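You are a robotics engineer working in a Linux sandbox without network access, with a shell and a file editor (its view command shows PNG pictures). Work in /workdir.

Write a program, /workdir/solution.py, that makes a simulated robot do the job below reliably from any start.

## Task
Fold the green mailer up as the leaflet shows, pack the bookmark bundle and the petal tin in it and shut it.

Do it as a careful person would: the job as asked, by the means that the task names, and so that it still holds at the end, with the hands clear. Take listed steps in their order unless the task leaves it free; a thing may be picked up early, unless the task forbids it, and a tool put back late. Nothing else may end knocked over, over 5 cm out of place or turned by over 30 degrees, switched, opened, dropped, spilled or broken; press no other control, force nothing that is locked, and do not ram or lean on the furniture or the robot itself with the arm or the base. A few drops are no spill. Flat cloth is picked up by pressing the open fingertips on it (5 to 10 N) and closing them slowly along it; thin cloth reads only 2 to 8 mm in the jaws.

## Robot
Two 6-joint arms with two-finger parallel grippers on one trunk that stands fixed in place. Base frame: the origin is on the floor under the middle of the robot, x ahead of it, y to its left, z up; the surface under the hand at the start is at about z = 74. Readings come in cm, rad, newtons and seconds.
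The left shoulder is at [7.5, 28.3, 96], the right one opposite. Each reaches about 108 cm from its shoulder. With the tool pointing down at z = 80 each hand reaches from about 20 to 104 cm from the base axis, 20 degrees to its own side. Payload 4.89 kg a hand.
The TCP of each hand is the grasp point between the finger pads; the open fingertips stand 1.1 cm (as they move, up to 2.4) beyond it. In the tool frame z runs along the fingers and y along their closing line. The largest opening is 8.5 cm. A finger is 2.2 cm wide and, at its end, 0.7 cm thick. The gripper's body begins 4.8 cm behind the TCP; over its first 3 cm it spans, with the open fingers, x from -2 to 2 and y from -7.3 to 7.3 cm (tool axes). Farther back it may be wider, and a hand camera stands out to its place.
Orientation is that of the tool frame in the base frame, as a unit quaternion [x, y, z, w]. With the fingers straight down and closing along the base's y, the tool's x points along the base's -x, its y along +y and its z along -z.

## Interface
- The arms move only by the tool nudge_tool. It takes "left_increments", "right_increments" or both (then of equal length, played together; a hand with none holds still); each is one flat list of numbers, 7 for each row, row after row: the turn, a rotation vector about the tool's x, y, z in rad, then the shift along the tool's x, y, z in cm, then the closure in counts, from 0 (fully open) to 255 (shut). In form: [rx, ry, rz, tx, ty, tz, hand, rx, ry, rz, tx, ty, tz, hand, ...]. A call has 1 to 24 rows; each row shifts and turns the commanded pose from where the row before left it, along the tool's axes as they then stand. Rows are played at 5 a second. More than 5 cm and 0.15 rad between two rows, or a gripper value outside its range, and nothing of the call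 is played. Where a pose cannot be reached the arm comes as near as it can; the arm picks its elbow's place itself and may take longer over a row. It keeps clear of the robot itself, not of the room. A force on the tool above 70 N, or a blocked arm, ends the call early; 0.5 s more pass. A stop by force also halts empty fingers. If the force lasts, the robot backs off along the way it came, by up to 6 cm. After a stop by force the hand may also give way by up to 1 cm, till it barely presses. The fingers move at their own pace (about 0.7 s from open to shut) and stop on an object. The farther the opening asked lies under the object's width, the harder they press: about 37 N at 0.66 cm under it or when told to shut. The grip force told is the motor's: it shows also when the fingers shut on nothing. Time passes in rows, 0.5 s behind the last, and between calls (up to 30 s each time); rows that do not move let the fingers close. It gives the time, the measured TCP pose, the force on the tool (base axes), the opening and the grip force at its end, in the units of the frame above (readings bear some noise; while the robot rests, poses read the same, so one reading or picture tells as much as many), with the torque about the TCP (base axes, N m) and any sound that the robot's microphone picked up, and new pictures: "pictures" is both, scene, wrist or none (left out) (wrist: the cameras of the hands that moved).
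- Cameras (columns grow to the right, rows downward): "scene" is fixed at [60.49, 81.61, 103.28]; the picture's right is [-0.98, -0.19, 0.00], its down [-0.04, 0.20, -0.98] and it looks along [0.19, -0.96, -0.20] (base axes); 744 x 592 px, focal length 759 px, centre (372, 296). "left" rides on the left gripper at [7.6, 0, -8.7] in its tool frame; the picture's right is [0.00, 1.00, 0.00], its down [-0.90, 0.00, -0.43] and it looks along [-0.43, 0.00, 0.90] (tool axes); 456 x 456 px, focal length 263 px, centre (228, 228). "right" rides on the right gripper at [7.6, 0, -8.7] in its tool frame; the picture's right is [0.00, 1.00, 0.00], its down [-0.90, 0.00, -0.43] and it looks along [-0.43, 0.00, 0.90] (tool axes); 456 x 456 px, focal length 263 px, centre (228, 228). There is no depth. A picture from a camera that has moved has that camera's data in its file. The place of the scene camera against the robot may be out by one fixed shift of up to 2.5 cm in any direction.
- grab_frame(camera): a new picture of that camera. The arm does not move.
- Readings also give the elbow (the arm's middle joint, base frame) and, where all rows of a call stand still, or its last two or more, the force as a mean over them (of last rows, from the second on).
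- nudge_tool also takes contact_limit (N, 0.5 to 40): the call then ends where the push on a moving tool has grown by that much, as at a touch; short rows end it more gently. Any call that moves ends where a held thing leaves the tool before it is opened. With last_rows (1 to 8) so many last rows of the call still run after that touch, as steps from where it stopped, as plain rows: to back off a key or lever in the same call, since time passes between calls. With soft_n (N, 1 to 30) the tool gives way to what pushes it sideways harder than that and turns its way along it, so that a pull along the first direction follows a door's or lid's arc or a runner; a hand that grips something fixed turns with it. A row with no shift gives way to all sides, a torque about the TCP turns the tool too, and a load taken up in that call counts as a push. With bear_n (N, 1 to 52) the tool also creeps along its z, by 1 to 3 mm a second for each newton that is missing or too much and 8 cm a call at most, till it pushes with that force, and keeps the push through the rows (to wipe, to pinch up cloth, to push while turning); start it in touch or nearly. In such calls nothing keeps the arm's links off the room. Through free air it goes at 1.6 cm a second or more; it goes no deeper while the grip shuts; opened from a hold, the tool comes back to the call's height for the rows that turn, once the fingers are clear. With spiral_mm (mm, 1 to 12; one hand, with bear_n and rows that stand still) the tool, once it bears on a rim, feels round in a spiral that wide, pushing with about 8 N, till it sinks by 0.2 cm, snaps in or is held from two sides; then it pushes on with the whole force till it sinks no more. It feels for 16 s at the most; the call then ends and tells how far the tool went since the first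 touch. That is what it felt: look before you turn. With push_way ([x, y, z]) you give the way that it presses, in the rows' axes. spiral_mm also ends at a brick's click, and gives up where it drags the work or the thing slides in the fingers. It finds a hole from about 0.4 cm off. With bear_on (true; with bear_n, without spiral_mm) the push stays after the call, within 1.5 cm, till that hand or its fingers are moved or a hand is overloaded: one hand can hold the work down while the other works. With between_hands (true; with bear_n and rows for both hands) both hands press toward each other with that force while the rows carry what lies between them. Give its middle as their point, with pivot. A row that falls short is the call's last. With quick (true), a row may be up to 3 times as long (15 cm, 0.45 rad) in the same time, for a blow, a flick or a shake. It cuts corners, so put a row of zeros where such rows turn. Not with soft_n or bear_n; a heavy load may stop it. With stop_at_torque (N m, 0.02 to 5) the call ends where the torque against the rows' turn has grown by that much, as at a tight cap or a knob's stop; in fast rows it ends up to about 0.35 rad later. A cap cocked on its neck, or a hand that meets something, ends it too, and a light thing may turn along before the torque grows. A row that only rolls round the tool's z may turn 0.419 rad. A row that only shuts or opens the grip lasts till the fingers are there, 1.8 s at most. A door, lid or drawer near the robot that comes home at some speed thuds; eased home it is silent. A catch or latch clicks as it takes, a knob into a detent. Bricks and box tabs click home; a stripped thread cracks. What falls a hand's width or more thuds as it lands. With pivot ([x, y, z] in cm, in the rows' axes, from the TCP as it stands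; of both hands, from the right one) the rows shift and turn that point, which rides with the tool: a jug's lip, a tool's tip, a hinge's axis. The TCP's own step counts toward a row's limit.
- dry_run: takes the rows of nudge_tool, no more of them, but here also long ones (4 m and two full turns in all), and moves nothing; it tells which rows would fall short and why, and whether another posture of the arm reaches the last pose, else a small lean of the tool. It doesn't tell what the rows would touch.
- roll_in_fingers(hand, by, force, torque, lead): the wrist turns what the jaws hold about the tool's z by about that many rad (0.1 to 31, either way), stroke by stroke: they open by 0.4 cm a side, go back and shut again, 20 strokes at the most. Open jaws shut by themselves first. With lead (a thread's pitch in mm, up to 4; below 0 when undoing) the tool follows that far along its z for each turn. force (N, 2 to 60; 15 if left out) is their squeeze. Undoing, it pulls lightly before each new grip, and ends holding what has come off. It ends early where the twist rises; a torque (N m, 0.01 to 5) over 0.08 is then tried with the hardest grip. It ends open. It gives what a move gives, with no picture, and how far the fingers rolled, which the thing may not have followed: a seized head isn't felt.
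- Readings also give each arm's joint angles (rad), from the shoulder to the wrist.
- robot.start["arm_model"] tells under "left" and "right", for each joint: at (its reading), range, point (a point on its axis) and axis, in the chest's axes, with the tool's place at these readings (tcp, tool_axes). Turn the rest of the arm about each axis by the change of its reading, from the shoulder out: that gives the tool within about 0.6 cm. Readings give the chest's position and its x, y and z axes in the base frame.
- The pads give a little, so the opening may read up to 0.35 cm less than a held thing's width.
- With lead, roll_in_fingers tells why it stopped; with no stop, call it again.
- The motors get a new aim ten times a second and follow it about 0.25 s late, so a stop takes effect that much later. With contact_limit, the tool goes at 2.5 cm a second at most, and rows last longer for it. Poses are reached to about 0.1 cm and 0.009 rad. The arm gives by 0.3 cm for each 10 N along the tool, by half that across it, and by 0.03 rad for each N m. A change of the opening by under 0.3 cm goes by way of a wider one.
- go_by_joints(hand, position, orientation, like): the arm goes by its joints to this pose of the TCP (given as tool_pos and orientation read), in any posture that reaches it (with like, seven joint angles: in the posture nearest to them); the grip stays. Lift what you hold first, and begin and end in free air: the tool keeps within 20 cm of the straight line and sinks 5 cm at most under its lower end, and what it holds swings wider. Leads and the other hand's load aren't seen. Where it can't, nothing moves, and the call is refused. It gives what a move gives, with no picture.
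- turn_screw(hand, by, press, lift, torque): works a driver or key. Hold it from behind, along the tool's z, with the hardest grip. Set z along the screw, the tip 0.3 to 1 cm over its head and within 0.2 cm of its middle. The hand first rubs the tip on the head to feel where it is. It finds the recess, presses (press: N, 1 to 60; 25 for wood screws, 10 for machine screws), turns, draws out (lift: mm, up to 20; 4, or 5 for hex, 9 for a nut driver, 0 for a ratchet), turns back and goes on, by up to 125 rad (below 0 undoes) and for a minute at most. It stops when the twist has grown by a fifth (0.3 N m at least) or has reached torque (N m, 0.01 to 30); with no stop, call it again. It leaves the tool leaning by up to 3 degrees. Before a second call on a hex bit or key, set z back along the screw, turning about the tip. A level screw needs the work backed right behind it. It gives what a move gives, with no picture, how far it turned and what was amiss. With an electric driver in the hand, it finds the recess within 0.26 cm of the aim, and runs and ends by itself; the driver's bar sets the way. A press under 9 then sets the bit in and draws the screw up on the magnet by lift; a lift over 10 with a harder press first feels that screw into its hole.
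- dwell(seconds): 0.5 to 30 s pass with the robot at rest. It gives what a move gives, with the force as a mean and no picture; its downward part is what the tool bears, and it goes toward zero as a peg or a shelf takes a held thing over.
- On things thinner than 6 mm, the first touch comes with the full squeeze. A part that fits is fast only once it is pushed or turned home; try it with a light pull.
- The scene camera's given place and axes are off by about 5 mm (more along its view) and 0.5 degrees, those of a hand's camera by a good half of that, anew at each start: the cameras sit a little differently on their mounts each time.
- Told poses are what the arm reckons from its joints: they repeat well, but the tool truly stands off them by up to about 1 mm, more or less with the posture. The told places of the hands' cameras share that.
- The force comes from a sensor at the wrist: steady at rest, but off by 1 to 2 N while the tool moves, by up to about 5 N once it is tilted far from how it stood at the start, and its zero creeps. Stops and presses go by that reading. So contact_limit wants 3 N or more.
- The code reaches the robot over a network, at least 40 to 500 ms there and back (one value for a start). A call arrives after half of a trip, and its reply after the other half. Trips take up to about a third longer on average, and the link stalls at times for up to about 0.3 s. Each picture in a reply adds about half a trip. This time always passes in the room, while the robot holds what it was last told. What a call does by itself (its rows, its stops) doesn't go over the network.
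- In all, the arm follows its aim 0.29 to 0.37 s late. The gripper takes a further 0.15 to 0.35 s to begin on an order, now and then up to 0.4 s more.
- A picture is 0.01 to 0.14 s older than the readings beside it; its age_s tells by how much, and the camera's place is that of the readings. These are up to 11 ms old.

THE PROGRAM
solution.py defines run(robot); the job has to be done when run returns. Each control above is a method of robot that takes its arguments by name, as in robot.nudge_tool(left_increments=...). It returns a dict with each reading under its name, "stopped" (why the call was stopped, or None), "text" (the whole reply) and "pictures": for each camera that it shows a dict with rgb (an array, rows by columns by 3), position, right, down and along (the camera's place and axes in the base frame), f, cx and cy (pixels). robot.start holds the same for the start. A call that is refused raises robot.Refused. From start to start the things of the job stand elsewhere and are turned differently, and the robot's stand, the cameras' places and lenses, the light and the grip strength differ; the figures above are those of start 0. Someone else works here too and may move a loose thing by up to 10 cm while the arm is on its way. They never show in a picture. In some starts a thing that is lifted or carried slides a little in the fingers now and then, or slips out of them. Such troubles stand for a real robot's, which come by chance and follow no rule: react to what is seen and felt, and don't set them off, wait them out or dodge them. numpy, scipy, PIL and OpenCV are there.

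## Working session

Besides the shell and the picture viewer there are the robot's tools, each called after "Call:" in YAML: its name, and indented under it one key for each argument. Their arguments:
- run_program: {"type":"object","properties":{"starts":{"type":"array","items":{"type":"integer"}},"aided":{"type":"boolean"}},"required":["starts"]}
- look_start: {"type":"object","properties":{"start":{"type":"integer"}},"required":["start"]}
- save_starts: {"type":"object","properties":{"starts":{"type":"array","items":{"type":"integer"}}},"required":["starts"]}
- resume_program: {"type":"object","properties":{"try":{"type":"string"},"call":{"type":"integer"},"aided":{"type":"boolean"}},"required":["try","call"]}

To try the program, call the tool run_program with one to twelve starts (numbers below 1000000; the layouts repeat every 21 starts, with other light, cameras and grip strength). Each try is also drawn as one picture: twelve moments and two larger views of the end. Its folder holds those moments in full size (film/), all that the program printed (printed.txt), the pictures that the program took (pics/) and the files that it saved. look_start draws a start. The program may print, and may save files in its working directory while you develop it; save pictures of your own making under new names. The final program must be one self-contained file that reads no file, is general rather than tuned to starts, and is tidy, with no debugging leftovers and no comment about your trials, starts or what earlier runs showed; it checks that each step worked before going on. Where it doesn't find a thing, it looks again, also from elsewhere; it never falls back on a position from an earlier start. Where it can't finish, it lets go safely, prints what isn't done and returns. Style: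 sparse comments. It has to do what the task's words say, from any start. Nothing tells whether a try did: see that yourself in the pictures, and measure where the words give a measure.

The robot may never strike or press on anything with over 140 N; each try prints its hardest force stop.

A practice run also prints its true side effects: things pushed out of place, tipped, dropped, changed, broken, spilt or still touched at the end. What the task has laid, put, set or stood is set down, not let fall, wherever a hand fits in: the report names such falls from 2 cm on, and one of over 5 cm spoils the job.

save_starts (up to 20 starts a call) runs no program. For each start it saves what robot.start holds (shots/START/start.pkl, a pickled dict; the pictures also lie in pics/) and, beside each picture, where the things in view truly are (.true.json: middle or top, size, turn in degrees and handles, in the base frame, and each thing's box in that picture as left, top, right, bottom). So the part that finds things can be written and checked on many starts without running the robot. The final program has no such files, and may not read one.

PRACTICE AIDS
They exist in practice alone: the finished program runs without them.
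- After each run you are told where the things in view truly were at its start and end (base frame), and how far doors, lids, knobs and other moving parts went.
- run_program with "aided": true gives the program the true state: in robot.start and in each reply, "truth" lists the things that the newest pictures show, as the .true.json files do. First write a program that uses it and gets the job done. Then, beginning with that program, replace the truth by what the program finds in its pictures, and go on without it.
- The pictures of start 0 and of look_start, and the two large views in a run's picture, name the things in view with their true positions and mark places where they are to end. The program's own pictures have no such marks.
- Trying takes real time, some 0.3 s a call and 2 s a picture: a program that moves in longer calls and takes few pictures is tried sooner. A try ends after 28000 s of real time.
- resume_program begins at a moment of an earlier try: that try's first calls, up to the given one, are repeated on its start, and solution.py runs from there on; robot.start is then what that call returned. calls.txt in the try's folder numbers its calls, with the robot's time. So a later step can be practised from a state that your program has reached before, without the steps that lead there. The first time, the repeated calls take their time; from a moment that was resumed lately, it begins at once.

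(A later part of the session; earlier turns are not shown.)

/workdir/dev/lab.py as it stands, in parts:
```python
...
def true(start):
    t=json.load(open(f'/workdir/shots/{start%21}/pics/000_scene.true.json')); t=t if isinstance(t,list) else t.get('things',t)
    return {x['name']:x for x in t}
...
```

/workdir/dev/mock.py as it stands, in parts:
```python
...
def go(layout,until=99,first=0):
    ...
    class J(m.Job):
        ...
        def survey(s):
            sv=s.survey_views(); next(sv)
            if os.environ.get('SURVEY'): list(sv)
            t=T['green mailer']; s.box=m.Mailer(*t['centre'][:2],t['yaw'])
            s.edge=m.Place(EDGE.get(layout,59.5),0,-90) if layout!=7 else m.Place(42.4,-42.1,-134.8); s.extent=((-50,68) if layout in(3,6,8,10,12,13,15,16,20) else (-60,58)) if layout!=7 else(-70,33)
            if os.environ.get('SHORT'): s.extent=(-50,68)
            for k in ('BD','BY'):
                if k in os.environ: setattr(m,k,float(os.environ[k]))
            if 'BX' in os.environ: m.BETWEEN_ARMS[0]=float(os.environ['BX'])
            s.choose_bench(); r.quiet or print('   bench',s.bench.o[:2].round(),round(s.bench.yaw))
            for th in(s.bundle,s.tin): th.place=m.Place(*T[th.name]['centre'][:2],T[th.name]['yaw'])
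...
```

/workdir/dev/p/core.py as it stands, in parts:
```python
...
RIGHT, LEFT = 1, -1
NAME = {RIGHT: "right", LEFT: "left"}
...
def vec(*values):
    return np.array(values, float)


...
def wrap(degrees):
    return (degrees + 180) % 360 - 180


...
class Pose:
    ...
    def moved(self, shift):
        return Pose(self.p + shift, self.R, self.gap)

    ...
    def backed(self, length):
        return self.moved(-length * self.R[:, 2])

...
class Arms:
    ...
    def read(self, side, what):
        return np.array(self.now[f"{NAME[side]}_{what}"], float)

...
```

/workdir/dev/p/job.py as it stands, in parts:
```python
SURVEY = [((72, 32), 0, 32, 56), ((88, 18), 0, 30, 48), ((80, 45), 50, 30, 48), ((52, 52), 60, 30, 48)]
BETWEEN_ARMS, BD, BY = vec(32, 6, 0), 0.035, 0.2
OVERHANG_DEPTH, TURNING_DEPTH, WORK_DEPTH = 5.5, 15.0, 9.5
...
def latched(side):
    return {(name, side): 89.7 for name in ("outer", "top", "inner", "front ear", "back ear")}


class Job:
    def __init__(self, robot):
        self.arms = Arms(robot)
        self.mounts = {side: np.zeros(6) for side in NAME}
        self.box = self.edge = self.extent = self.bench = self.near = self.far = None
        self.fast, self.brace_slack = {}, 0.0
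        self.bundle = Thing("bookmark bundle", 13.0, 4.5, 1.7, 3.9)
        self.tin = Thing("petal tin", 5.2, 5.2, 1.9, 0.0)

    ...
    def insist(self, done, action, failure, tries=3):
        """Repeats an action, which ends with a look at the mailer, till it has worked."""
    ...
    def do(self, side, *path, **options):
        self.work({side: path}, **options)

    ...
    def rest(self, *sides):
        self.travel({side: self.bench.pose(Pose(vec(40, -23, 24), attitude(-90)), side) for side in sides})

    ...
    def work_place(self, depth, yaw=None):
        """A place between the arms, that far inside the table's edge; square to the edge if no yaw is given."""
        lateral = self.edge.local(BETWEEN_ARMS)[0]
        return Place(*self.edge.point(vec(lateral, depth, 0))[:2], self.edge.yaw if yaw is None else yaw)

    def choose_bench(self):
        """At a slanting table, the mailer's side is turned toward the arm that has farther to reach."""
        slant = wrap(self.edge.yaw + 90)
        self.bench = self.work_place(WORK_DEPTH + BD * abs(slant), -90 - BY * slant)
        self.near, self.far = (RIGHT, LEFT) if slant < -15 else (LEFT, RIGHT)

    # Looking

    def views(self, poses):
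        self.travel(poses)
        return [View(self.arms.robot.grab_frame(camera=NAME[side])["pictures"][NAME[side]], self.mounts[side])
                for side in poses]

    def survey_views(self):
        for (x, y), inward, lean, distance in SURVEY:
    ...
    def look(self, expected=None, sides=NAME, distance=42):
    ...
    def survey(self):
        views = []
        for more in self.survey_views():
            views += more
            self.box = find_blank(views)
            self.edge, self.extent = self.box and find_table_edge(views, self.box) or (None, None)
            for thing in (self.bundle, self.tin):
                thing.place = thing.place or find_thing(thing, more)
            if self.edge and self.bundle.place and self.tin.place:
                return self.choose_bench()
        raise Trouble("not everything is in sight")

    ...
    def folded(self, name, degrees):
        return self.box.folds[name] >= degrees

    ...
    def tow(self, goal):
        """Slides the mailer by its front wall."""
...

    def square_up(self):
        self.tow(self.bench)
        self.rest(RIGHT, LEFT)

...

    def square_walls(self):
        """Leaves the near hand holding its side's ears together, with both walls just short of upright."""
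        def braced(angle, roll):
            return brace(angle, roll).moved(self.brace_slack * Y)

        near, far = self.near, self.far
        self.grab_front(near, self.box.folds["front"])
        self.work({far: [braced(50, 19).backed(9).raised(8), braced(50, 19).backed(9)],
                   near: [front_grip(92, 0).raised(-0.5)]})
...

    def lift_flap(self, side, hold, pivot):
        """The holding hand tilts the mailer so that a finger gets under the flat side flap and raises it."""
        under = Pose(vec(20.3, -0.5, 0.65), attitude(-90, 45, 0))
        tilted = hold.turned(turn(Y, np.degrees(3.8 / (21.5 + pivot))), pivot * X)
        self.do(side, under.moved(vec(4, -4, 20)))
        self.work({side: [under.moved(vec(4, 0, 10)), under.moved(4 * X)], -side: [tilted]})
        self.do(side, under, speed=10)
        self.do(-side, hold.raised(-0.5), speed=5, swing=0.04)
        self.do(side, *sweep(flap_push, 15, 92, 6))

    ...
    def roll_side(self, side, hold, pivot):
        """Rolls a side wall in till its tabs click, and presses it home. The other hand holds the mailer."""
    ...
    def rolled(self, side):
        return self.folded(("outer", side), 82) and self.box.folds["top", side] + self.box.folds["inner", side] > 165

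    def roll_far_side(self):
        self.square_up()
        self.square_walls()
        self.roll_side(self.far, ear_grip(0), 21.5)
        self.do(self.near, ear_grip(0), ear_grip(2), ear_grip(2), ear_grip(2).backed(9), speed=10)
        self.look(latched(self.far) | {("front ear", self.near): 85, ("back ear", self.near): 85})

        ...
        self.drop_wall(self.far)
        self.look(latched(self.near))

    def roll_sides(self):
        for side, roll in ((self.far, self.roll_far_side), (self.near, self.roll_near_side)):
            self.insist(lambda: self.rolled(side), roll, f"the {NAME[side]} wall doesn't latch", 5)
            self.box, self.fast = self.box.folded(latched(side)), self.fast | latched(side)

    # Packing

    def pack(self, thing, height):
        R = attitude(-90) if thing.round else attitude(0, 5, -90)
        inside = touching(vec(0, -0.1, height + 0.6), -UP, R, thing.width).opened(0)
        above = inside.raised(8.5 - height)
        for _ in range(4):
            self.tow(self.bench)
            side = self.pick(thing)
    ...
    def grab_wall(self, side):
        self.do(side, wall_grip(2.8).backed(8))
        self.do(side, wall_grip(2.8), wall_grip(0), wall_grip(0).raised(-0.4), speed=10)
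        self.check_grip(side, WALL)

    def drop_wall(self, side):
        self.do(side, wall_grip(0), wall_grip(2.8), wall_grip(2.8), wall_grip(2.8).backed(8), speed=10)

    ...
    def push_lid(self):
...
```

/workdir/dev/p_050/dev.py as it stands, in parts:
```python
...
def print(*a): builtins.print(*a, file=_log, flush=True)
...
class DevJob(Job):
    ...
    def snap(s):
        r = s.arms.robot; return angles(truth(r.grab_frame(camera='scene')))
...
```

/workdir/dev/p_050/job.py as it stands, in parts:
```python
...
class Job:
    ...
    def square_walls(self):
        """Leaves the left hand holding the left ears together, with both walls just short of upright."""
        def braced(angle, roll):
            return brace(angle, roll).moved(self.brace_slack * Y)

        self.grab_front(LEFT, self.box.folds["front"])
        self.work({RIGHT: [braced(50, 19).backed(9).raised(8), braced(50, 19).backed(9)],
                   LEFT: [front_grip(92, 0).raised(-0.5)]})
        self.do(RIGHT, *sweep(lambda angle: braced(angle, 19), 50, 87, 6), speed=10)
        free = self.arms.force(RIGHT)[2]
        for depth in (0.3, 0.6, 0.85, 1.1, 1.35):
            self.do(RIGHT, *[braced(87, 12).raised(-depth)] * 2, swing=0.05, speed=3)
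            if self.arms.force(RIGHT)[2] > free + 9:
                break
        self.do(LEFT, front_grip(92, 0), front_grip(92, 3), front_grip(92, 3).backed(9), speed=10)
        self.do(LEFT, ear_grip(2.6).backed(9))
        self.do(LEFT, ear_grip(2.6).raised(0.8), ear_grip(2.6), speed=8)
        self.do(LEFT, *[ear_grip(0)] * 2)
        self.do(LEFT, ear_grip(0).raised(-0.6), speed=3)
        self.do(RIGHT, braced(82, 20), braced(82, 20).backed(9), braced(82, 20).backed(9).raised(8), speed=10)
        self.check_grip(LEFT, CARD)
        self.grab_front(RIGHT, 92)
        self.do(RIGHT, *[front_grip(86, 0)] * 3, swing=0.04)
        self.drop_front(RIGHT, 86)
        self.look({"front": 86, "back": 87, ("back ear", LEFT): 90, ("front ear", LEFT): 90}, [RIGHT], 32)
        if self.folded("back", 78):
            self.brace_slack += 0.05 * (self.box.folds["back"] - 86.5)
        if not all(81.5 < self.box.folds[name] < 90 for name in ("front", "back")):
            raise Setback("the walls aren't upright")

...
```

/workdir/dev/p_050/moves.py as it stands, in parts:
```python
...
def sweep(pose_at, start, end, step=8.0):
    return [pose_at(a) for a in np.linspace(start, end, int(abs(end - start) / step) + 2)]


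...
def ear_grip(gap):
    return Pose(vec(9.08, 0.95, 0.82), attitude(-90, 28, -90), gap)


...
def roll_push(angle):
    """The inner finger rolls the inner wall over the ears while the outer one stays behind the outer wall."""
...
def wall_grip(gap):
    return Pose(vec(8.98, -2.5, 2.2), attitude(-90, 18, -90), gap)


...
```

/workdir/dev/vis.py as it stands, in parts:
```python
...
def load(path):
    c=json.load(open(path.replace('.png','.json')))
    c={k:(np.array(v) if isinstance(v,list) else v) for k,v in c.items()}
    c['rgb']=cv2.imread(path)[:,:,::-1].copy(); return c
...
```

```bash
cd /workdir; python3 - <<'E'
p='dev/p/job.py'; s=open(p).read()
def rep(a,b,n=1):
    global s
    assert s.count(a)==n,(a,s.count(a)); s=s.replace(a,b)
rep("self.bench = self.near = self.far = None","self.bench = self.near = self.far = self.bracing = None")
rep("""if slant < -15 else (LEFT, RIGHT)
""","""if slant < -15 else (LEFT, RIGHT)
        self.bracing = LEFT if slant > 15 else RIGHT
""")
o=open('dev/p_050/job.py').read()
a=s.index('    def square_walls'); b=s.index('    def lift_flap')
t=o[o.index('    def square_walls'):o.index('    def lift_flap')]
t=t.replace('LEFT','-side').replace('RIGHT','side').replace("square_walls(self)","square_walls(self, side)").replace("Leaves the left hand holding the left ears together, with both walls just short of upright.","Sets both walls just short of upright, and leaves the other hand holding its side's ears together.")
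s=s[:a]+t+s[b:]
a=s.index('    def roll_far_side'); b=s.index('    # Packing')
s=s[:a]+'''    def roll_first(self, side):
        self.square_up()
        self.square_walls(side)
        self.roll_side(side, ear_grip(0), 21.5)
        self.do(-side, ear_grip(0), ear_grip(2), ear_grip(2), ear_grip(2).backed(9), speed=10)
        self.look(latched(side) | {("front ear", -side): 85, ("back ear", -side): 85})

    def roll_second(self, side):
        self.square_up()
        self.grab_wall(-side)
        self.roll_side(side, wall_grip(0), 9.47)
        self.drop_wall(-side)
        self.look(latched(side))

    def roll_sides(self):
        for side, roll in ((self.bracing, self.roll_first), (-self.bracing, self.roll_second)):
            self.insist(lambda: self.rolled(side), lambda: roll(side), f"the {NAME[side]} wall doesn't latch", 5)
            self.box, self.fast = self.box.folded(latched(side)), self.fast | latched(side)

'''+s[b:]
open(p,'w').write(s)
E
cd dev; ./mk final; nproc; for o in "0 32" "0.1 32" "0 18" "0.1 45"; do set -- $o; (BY=$1 BX=$2 python3 mock.py 0 99 7 > ../tmp/m_$1_$2.txt &) ; done; sleep 100; for f in ../tmp/m_*_*.txt; do echo $f; grep -v -E ' card [01]\.[0-9]$|push_front|push_back:(7|8|10)' $f; done
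```

```text
2
../tmp/m_0.1_32.txt
   bench [ 69. -31.] -86
   draw (1, np.float64(173.23038047237605), array([-4.30085981, -4.18361147,  0.        ]))
   carry bookmark bundle [ 91. -31.] [ 56. -71.]
   blank [ 68. -41.] -98
   blank [ 65. -27.] -135
  call 95 square_walls:6<roll_first:2<roll_sides:2 l+r elbow 10 leaflet -5.8
  call 96 square_walls:8<roll_first:2<roll_sides:2 r elbow 23 leaflet -4.5 wrist 9.9
  call 98 square_walls:11<roll_first:2<roll_sides:2 r low 0.7
  call 99 square_walls:11<roll_first:2<roll_sides:2 r low 0.4 wrist 9.9
  call 100 square_walls:11<roll_first:2<roll_sides:2 r low 0.2 wrist 9.7
  call 101 square_walls:11<roll_first:2<roll_sides:2 r low -0.1 wrist 9.4
  call 107 square_walls:19<roll_first:2<roll_sides:2 r leaflet -1.0
   carry bookmark bundle [ 56. -71.] [ 69. -31.]
   carry petal tin [ 42. -60.] [ 69. -31.]
layout 7 calls 222 time 596
../tmp/m_0.1_45.txt
   bench [ 76. -24.] -86
   draw (1, np.float64(173.23038047237605), array([-4.32671067, -4.15687079,  0.        ]))
   carry bookmark bundle [ 91. -31.] [ 56. -71.]
   blank [ 68. -41.] -98
   blank [ 72. -20.] -135
  call 95 square_walls:6<roll_first:2<roll_sides:2 l+r IK 37.9 elbow 2 leaflet -5.4 wrist -9.9
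  call 96 square_walls:8<roll_first:2<roll_sides:2 r IK 40.7 elbow 2 leaflet -4.3 wrist -9.9
  call 97 square_walls:11<roll_first:2<roll_sides:2 r IK 41.3 elbow 2 wrist -9.9
  call 98 square_walls:11<roll_first:2<roll_sides:2 r IK 41.3 elbow 2 low 0.7 wrist -9.9
  call 99 square_walls:11<roll_first:2<roll_sides:2 r IK 41.3 elbow 2 low 0.4 wrist -9.9
  call 100 square_walls:11<roll_first:2<roll_sides:2 r IK 41.3 elbow 2 low 0.2 wrist -9.9
  call 101 square_walls:11<roll_first:2<roll_sides:2 r IK 41.3 elbow 2 low -0.1 wrist -9.9
  call 107 square_walls:19<roll_first:2<roll_sides:2 r IK 41.1 elbow 2 leaflet -1.0 wrist -9.9
  call 108 grab_front:1<square_walls:21<roll_first:2<roll_sides:2 r IK 57.0 elbow 2 wrist -9.9
  call 109 grab_front:1<square_walls:21<roll_first:2<roll_sides:2 r IK 61.5 elbow 2 wrist -9.9
  call 110 grab_front:2<square_walls:21<roll_first:2<roll_sides:2 r IK 62.3 elbow 2 wrist -9.9
  call 111 square_walls:22<roll_first:2<roll_sides:2 r IK 63.1 elbow 2 wrist -9.9
  call 112 drop_front:1<square_walls:23<roll_first:2<roll_sides:2 r IK 63.3
  call 113 travel:6<views_of_box:2<look:4<square_walls:24<roll_first:2<roll_sides:2 r IK 66.8
  call 114 lift_flap:4<roll_side:4<roll_first:3<roll_sides:2 r IK 75.3
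  call 115 lift_flap:5<roll_side:4<roll_first:3<roll_sides:2 l+r IK 75.9
  call 116 lift_flap:6<roll_side:4<roll_first:3<roll_sides:2 r IK 71.1
  call 118 lift_flap:8<roll_side:4<roll_first:3<roll_sides:2 r IK 70.8
  call 119 roll_side:8<roll_first:3<roll_sides:2 r IK 64.4
  call 120 roll_side:8<roll_first:3<roll_sides:2 r IK 58.5
  call 121 seat_tabs:4<roll_side:9<roll_first:3<roll_sides:2 r IK 58.2
  call 122 seat_tabs:6<roll_side:9<roll_first:3<roll_sides:2 r IK 58.2
  call 123 seat_tabs:7<roll_side:9<roll_first:3<roll_sides:2 r IK 58.1
  call 124 seat_tabs:8<roll_side:9<roll_first:3<roll_sides:2 r IK 57.7
  call 125 roll_side:8<roll_first:3<roll_sides:2 r IK 59.2
  call 126 seat_tabs:4<roll_side:9<roll_first:3<roll_sides:2 r IK 58.2
  call 127 seat_tabs:6<roll_side:9<roll_first:3<roll_sides:2 r IK 58.2
  call 128 seat_tabs:7<roll_side:9<roll_first:3<roll_sides:2 r IK 58.1
  call 129 seat_tabs:8<roll_side:9<roll_first:3<roll_sides:2 r IK 57.7
  call 130 roll_side:8<roll_first:3<roll_sides:2 r IK 59.2
  call 131 seat_tabs:4<roll_side:9<roll_first:3<roll_sides:2 r IK 58.2
  call 132 seat_tabs:6<roll_side:9<roll_first:3<roll_sides:2 r IK 58.2
  call 133 seat_tabs:7<roll_side:9<roll_first:3<roll_sides:2 r IK 58.1
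  call 134 seat_tabs:8<roll_side:9<roll_first:3<roll_sides:2 r IK 57.7
  call 135 roll_side:12<roll_first:3<roll_sides:2 r IK 61.5
  call 136 press:1<roll_side:13<roll_first:3<roll_sides:2 r IK 63.1
  call 137 press:2<roll_side:13<roll_first:3<roll_sides:2 r IK 60.8
  call 138 roll_side:14<roll_first:3<roll_sides:2 r IK 63.1
  call 140 travel:6<views_of_box:2<look:4<roll_first:5<roll_sides:2 l+r IK 66.3
  call 141 travel:6<rest:1<square_up:2<roll_second:1<roll_sides:2 l+r IK 63.9
  call 142 grab_wall:1<roll_second:2<roll_sides:2 r IK 19.8 q6 175
  call 143 grab_wall:2<roll_second:2<roll_sides:2 r IK 30.6 q6 175
  call 145 lift_flap:5<roll_side:4<roll_second:3<roll_sides:2 l+r IK 30.3 q6 175
  call 147 lift_flap:7<roll_side:4<roll_second:3<roll_sides:2 r IK 30.7 q6 175
  call 169 drop_wall:1<roll_second:4<roll_sides:2 r IK 29.9 q6 175
  call 170 travel:6<views_of_box:2<look:4<roll_second:5<roll_sides:2 l+r IK 13.8 q6 175
  call 172 travel:6<spot:6<pick:3<pack:6 r IK 39.6 q6 175
  call 173 pick:12<pack:6 r IK 56.5 q6 175
  call 174 pick:13<pack:6 r IK 58.7 q6 175
  call 175 pick:14<pack:6 r IK 58.7 q6 175
  call 176 carry:4<pack:9 r IK 58.0 q6 175
  call 177 carry:4<pack:9 r IK 24.9
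  call 178 carry:6<pack:9 r IK 12.1
  call 179 carry:11<pack:9 r IK 12.1
   carry bookmark bundle [ 56. -71.] [ 75. -24.]
  call 180 pack:10 r IK 6.5
  call 181 travel:6<views_of_box:2<look:4<pack:11 l+r IK 1.9
  call 183 travel:6<spot:6<pick:3<pack:6 r IK 37.8 q6 175
  call 184 pick:12<pack:6 r IK 44.6 q6 175
  call 185 pick:13<pack:6 r IK 47.7 q6 175
  call 186 pick:14<pack:6 r IK 47.9 q6 175
  call 187 carry:4<pack:9 r IK 47.2 q6 175
  call 188 carry:4<pack:9 r IK 11.9 elbow 2 q6 175
  call 189 carry:6<pack:9 r IK 12.0 elbow 2 q6 175
  call 190 carry:11<pack:9 r IK 12.0 elbow 2 q6 175
   carry petal tin [ 42. -60.] [ 75. -24.]
  call 191 pack:10 r IK 8.9 q6 175
  call 192 travel:6<views_of_box:2<look:4<pack:11 l+r IK 8.6 q6 175
  call 193 travel:6<rest:1<square_up:2<push_lid_flaps:1<fold_lid_flaps:1 l+r IK 21.5
  call 194 grab_wall:1<push_lid_flaps:2<fold_lid_flaps:1 r IK 19.8 q6 175
  call 195 grab_wall:2<push_lid_flaps:2<fold_lid_flaps:1 r IK 30.6 q6 175
  call 197 push_wing:5<push_lid_flaps:4<fold_lid_flaps:1 l elbow 11
  call 202 drop_wall:1<push_lid_flaps:6<fold_lid_flaps:1 r IK 29.9 q6 175
  call 203 push_wing:4<push_lid_flaps:8<fold_lid_flaps:1 r IK 37.4 elbow 2 q6 175
  call 204 push_wing:5<push_lid_flaps:8<fold_lid_flaps:1 r IK 37.8 elbow 2 q6 175
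  call 205 push_wing:5<push_lid_flaps:8<fold_lid_flaps:1 r IK 10.2 q6 175
  call 206 push_wing:6<push_lid_flaps:8<fold_lid_flaps:1 r IK 15.3 elbow 2 q6 175
  call 207 bend_tuck:2<push_lid_flaps:10<fold_lid_flaps:1 r IK 32.2 elbow 2 q6 175
  call 208 bend_tuck:3<push_lid_flaps:10<fold_lid_flaps:1 r IK 33.7 elbow 2
  call 209 bend_tuck:5<push_lid_flaps:10<fold_lid_flaps:1 r IK 36.9 elbow 2
  call 210 bend_tuck:6<push_lid_flaps:10<fold_lid_flaps:1 r IK 37.0
  call 212 travel:6<views_of_box:2<look:4<push_lid_flaps:12<fold_lid_flaps:1 l+r IK 3.4
  call 217 push_lid:7<shut_lid:1 r IK 31.0 elbow 2
  call 218 push_lid:8<shut_lid:1 r IK 25.0 elbow 2
  call 219 push_lid:8<shut_lid:1 r IK 19.3
  call 220 push_lid:9<shut_lid:1 r IK 2.7
  call 222 travel:6<views_of_box:2<look:4<push_lid:11<shut_lid:1 l+r elbow 21
layout 7 calls 222 time 597
../tmp/m_0_18.txt
   bench [ 62. -38.] -90
   draw (1, np.float64(173.23038047237605), array([-4.38003142, -4.10064931,  0.        ]))
   carry bookmark bundle [ 91. -31.] [ 50. -74.]
   carry petal tin [ 42. -60.] [ 38. -62.]
   blank [ 68. -41.] -98
   blank [ 58. -34.] -135
  call 105 square_walls:6<roll_first:2<roll_sides:2 l+r leaflet -4.5
  call 106 square_walls:8<roll_first:2<roll_sides:2 r leaflet -3.3 wrist 9.9
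  call 108 square_walls:11<roll_first:2<roll_sides:2 r low 0.7
  call 109 square_walls:11<roll_first:2<roll_sides:2 r low 0.4 wrist 9.9
  call 110 square_walls:11<roll_first:2<roll_sides:2 r low 0.2 wrist 9.7
  call 111 square_walls:11<roll_first:2<roll_sides:2 r low -0.1 wrist 9.4
  call 117 square_walls:19<roll_first:2<roll_sides:2 r leaflet 0.7
  call 180 travel:6<views_of_box:2<look:4<roll_second:5<roll_sides:2 l+r elbow 26
   carry bookmark bundle [ 50. -74.] [ 62. -38.]
   carry petal tin [ 38. -62.] [ 62. -38.]
  call 207 push_wing:5<push_lid_flaps:4<fold_lid_flaps:1 l elbow 25
layout 7 calls 232 time 613
../tmp/m_0_32.txt
   bench [ 69. -31.] -90
   draw (1, np.float64(173.23038047237605), array([-4.42082929, -4.05663264,  0.        ]))
   carry bookmark bundle [ 91. -31.] [ 56. -71.]
   blank [ 68. -41.] -98
   blank [ 65. -27.] -135
  call 95 square_walls:6<roll_first:2<roll_sides:2 l+r leaflet -4.5
  call 96 square_walls:8<roll_first:2<roll_sides:2 r leaflet -3.3 wrist 9.9
  call 98 square_walls:11<roll_first:2<roll_sides:2 r low 0.7
  call 99 square_walls:11<roll_first:2<roll_sides:2 r low 0.4 wrist 9.9
  call 100 square_walls:11<roll_first:2<roll_sides:2 r low 0.2 wrist 9.7
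  call 101 square_walls:11<roll_first:2<roll_sides:2 r low -0.1 wrist 9.4
  call 107 square_walls:19<roll_first:2<roll_sides:2 r leaflet 0.7
   carry bookmark bundle [ 56. -71.] [ 69. -31.]
   carry petal tin [ 42. -60.] [ 69. -31.]
  call 197 push_wing:5<push_lid_flaps:4<fold_lid_flaps:1 l elbow 14
layout 7 calls 222 time 596
```

```bash
cd /workdir; python3 - <<'E'
p='dev/p/job.py'; s=open(p).read()
def rep(a,b,n=1):
    global s
    assert s.count(a)==n,(a,s.count(a)); s=s.replace(a,b)
rep("self.extent = self.bench = self.near","self.extent = self.near")
a=s.index('    def choose_bench'); b=s.index('    # Looking')
s=s[:a]+'''    def bench(self, share=1.2):
        """Where to fold. At a slanting table, the mailer turns its side to the arm that has farther to reach."""
        turned = -share * wrap(self.edge.yaw + 90)
        return self.work_place(WORK_DEPTH + 0.03 * abs(turned), self.edge.yaw + turned)

    def share_out_work(self):
        slant = wrap(self.edge.yaw + 90)
        self.near, self.far = (RIGHT, LEFT) if slant < -15 else (LEFT, RIGHT)
        self.bracing = LEFT if slant > 15 else RIGHT

'''+s[b:]
rep("self.choose_bench()","self.share_out_work()")
rep("BETWEEN_ARMS, BD, BY = vec(32, 6, 0), 0.035, 0.2","BETWEEN_ARMS = vec(32, 6, 0)")
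s=s.replace("self.bench.","self.bench().").replace("self.tow(self.bench)","self.tow(self.bench())")
rep("""    def square_up(self):
        self.tow(self.bench())
""","""    def square_up(self, **options):
        self.tow(self.bench(**options))
""")
rep("""        self.square_up()
        self.square_walls(side)""","""        self.square_up(share=0.4)
        self.square_walls(side)""")
open(p,'w').write(s)
p='dev/mock.py'; s=open(p).read()
rep("s.choose_bench(); r.quiet or print('   bench',s.bench.o[:2].round(),round(s.bench.yaw))","s.share_out_work()")
open(p,'w').write(s)
E
cd dev; ./mk final; (python3 mock.py 0 99 7 > ../tmp/m1.txt &) ; python3 mock.py 0 99 16 > ../tmp/m2.txt; sleep 3; for f in ../tmp/m[12].txt; do grep -v -E ' card [01]\.[0-9]$|push_front|push_back:(7|8|10)|r low' $f | head -20; done
```

```text
   draw (1, np.float64(173.23038047237605), array([-4.17457044, -4.3096359 ,  0.        ]))
   carry bookmark bundle [ 91. -31.] [ 56. -71.]
   blank [ 68. -41.] -98
   blank [ 65. -27.] -135
  call 96 travel:6<views_of_box:2<look:4<pull:9<tow:13<square_up:1<roll_first:1<roll_sides:2 l+r hands 2.8
  call 102 square_walls:8<roll_first:2<roll_sides:2 r wrist 9.9 sing 0.29
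  call 103 square_walls:11<roll_first:2<roll_sides:2 r sing 0.28
  call 113 square_walls:19<roll_first:2<roll_sides:2 r sing 0.29
   carry bookmark bundle [ 56. -71.] [ 69. -31.]
   carry petal tin [ 42. -60.] [ 69. -31.]
layout 7 calls 234 time 643
   carry bookmark bundle [90. 27.] [90. 38.]
   blank [80. -8.] 151
  call 19 travel:6<views_of_box:2<bring_blank:2 l+r elbow 20
   blank [80. 11.] 176
   blank [76.  9.] -126
   blank [70.  6.] -90
  call 104 square_walls:6<roll_first:2<roll_sides:2 l+r sing 0.29
  call 105 square_walls:8<roll_first:2<roll_sides:2 r wrist 9.9 sing 0.20
  call 106 square_walls:11<roll_first:2<roll_sides:2 r sing 0.22
  call 116 square_walls:19<roll_first:2<roll_sides:2 r sing 0.21
  call 117 grab_front:1<square_walls:21<roll_first:2<roll_sides:2 r sing 0.29
   carry bookmark bundle [90. 38.] [74.  6.]
   draw (1, np.float64(170.37423073154662), array([-12.04268397,   7.13959121,   0.        ]))
   carry petal tin [ 90. -23.] [74.  6.]
layout 16 calls 235 time 615
```

```bash
cd /workdir; python3 - <<'E'
import glob,re,json,numpy as np
for d in sorted(glob.glob('runs/04[4-8]_*')+glob.glob('runs/050_*')):
    try: L=open(d+'/log.txt').read().split('\n')
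    except: continue
    n=int(d.split('start')[1]); T={}
    for k in('scene','left','right'): T.update({x['name']:x for x in json.load(open(f'shots/{n%21}/pics/000_{k}.true.json'))['things']})
    pos=np.array(T['green mailer']['centre'][:2]); out=[]; last={'bundle':np.array(T['bookmark bundle']['centre'][:2]),'al tin':np.array(T['petal tin']['centre'][:2])}
    for l in L:
        m=re.search(r'to \[\s*([-\d.]+)\s+([-\d.]+)',l)
        if m and 'cage' in l: pos=np.array(m.groups(),float)
        m=re.search(r'(blank|calibrated|look \w+) M ([-\d.]+) ([-\d.]+)',l)
        if m:
            p=np.array(m.groups()[1:],float)
            if np.linalg.norm(p-pos)>2 and 'pull' not in l: out.append('M%s %s %.0f'%(l.split()[0],m.group(1)[-8:],np.linalg.norm(p-pos)))
            pos=p
        m=re.search(r'spot (.{6}) \[\s*([-\d.]+)\s+([-\d.]+)',l)
        if m:
            p=np.array(m.groups()[1:],float); e=np.linalg.norm(p-last[m.group(1)]); last[m.group(1)]=p
            out.append('%s%s'%(m.group(1)[-3],'%.0f'%e if e>1 else ''))
    print(d[5:],' '.join(out), '| clicks',sum('click' in l for l in L), 'setb',sum('SETBACK' in l for l in L))
E
```

```text
044_start21 d d16 d t | clicks 2 setb 1
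044_start23 d d7 | clicks 0 setb 0
044_start24 d d17 d d4 t | clicks 1 setb 0
044_start26 d d9 d4 t t2 d t | clicks 2 setb 0
044_start27 d d5 d19 d t | clicks 2 setb 0
044_start29 d d11 M#25 blank 2 M#180 en_sides 15 | clicks 0 setb 0
045_start23 d d7 t t7 | clicks 0 setb 0
045_start37 d d7 t t7 | clicks 0 setb 0
046_start44 d d10 d16 d d7 t | clicks 2 setb 1
046_start45 d d17 | clicks 1 setb 0
046_start47 d d7 t t2 d t | clicks 2 setb 1
046_start50 d d10 M#25 blank 2 d t | clicks 2 setb 1
046_start52 d d9 d t | clicks 2 setb 2
046_start54 d d13 d t t9 | clicks 2 setb 0
047_start45  | clicks 2 setb 0
048_start43 d d2 d t | clicks 2 setb 1
048_start49 d d5 d47 | clicks 0 setb 0
048_start55 d d21 d t t25 | clicks 2 setb 0
048_start56 d d7 t t3 d d8 d6 d2 t | clicks 2 setb 0
048_start59 d d8 d t t10 | clicks 2 setb 0
048_start62 d d14 d t | clicks 2 setb 0
050_start25 d d10 d t t6 | clicks 2 setb 0
050_start30 d d16 t t1 M#38 blank 4 d d6 t | clicks 2 setb 0
050_start32 d d3 d10 d t | clicks 2 setb 0
050_start33 d d13 d t | clicks 2 setb 0
050_start39 d d10 d t | clicks 2 setb 1
050_start40 d d9 t t3 d t t10 | clicks 2 setb 0
050_start42 d d16 d t | clicks 2 setb 0
050_start48 d d19 d t | clicks 2 setb 0
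050_start58 d d11 M#47 blank 2 d t t14 | clicks 2 setb 0
050_start66 d d17 d t | clicks 2 setb 0
```

```bash
cd /workdir; python3 - <<'E'
p='dev/p/job.py'; s=open(p).read()
def rep(a,b,n=1):
    global s
    assert s.count(a)==n,(a,s.count(a)); s=s.replace(a,b)
rep('''    def roll_first(self, side):''','''    def latch_side(self, side, hold, pivot):
        clicks = self.arms.clicks
        for _ in range(3):
            self.roll_side(side, hold, pivot)
            if self.arms.clicks > clicks:
                return
            self.look(latched(side), [side], 32)
            if self.rolled(side):
                return

    def roll_first(self, side):''')
rep("self.roll_side(side, ear_grip(0), 21.5)","self.latch_side(side, ear_grip(0), 21.5)")
rep("self.roll_side(side, wall_grip(0), 9.47)","self.latch_side(side, wall_grip(0), 9.47)")
open(p,'w').write(s)
E
cat > tmp/x.py <<'E'
FAULT = {}
def _survey(s):
    Job.survey(s); y = s.box.yaw
    if abs(y + 137) < 3: FAULT.update(side1=1, lid=55)
    if abs(y + 75) < 3: FAULT.update(side2=1, tuck=25)
    if abs(y + 50) < 3: FAULT.update(lid=72, side2=1)
    s.say('NOTE faults', FAULT)
def _roll(s, side, hold, pivot):
    if FAULT.pop('side1' if side == s.bracing else 'side2', 0):
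        s.lift_flap(side, hold, pivot); s.do(side, *sweep(roll_push, 5, 160, 6.5)); s.do(side, *sweep(roll_push, 160, 90, 10), roll_push(90).moved(vec(6, -2, 8))); s.say('NOTE injected', s.snap()); return
    Job.roll_side(s, side, hold, pivot)
def _lid(s):
    global lid_push, tuck_at
    a, b = lid_push, tuck_at; stop = FAULT.pop('lid', 0); less = FAULT.pop('tuck', 0)
    if stop: lid_push = lambda lid, gap=4.1: a(min(lid, stop), gap)
    if less: tuck_at = lambda lid: b(lid) - less * (lid < 85)
    try: Job.push_lid(s)
    finally: lid_push, tuck_at = a, b
DevJob.survey, DevJob.roll_side, DevJob.push_lid = _survey, _roll, _lid
E
cd dev; EXTRA=tmp/x.py ./mk ""
```

```text
(no output)
```

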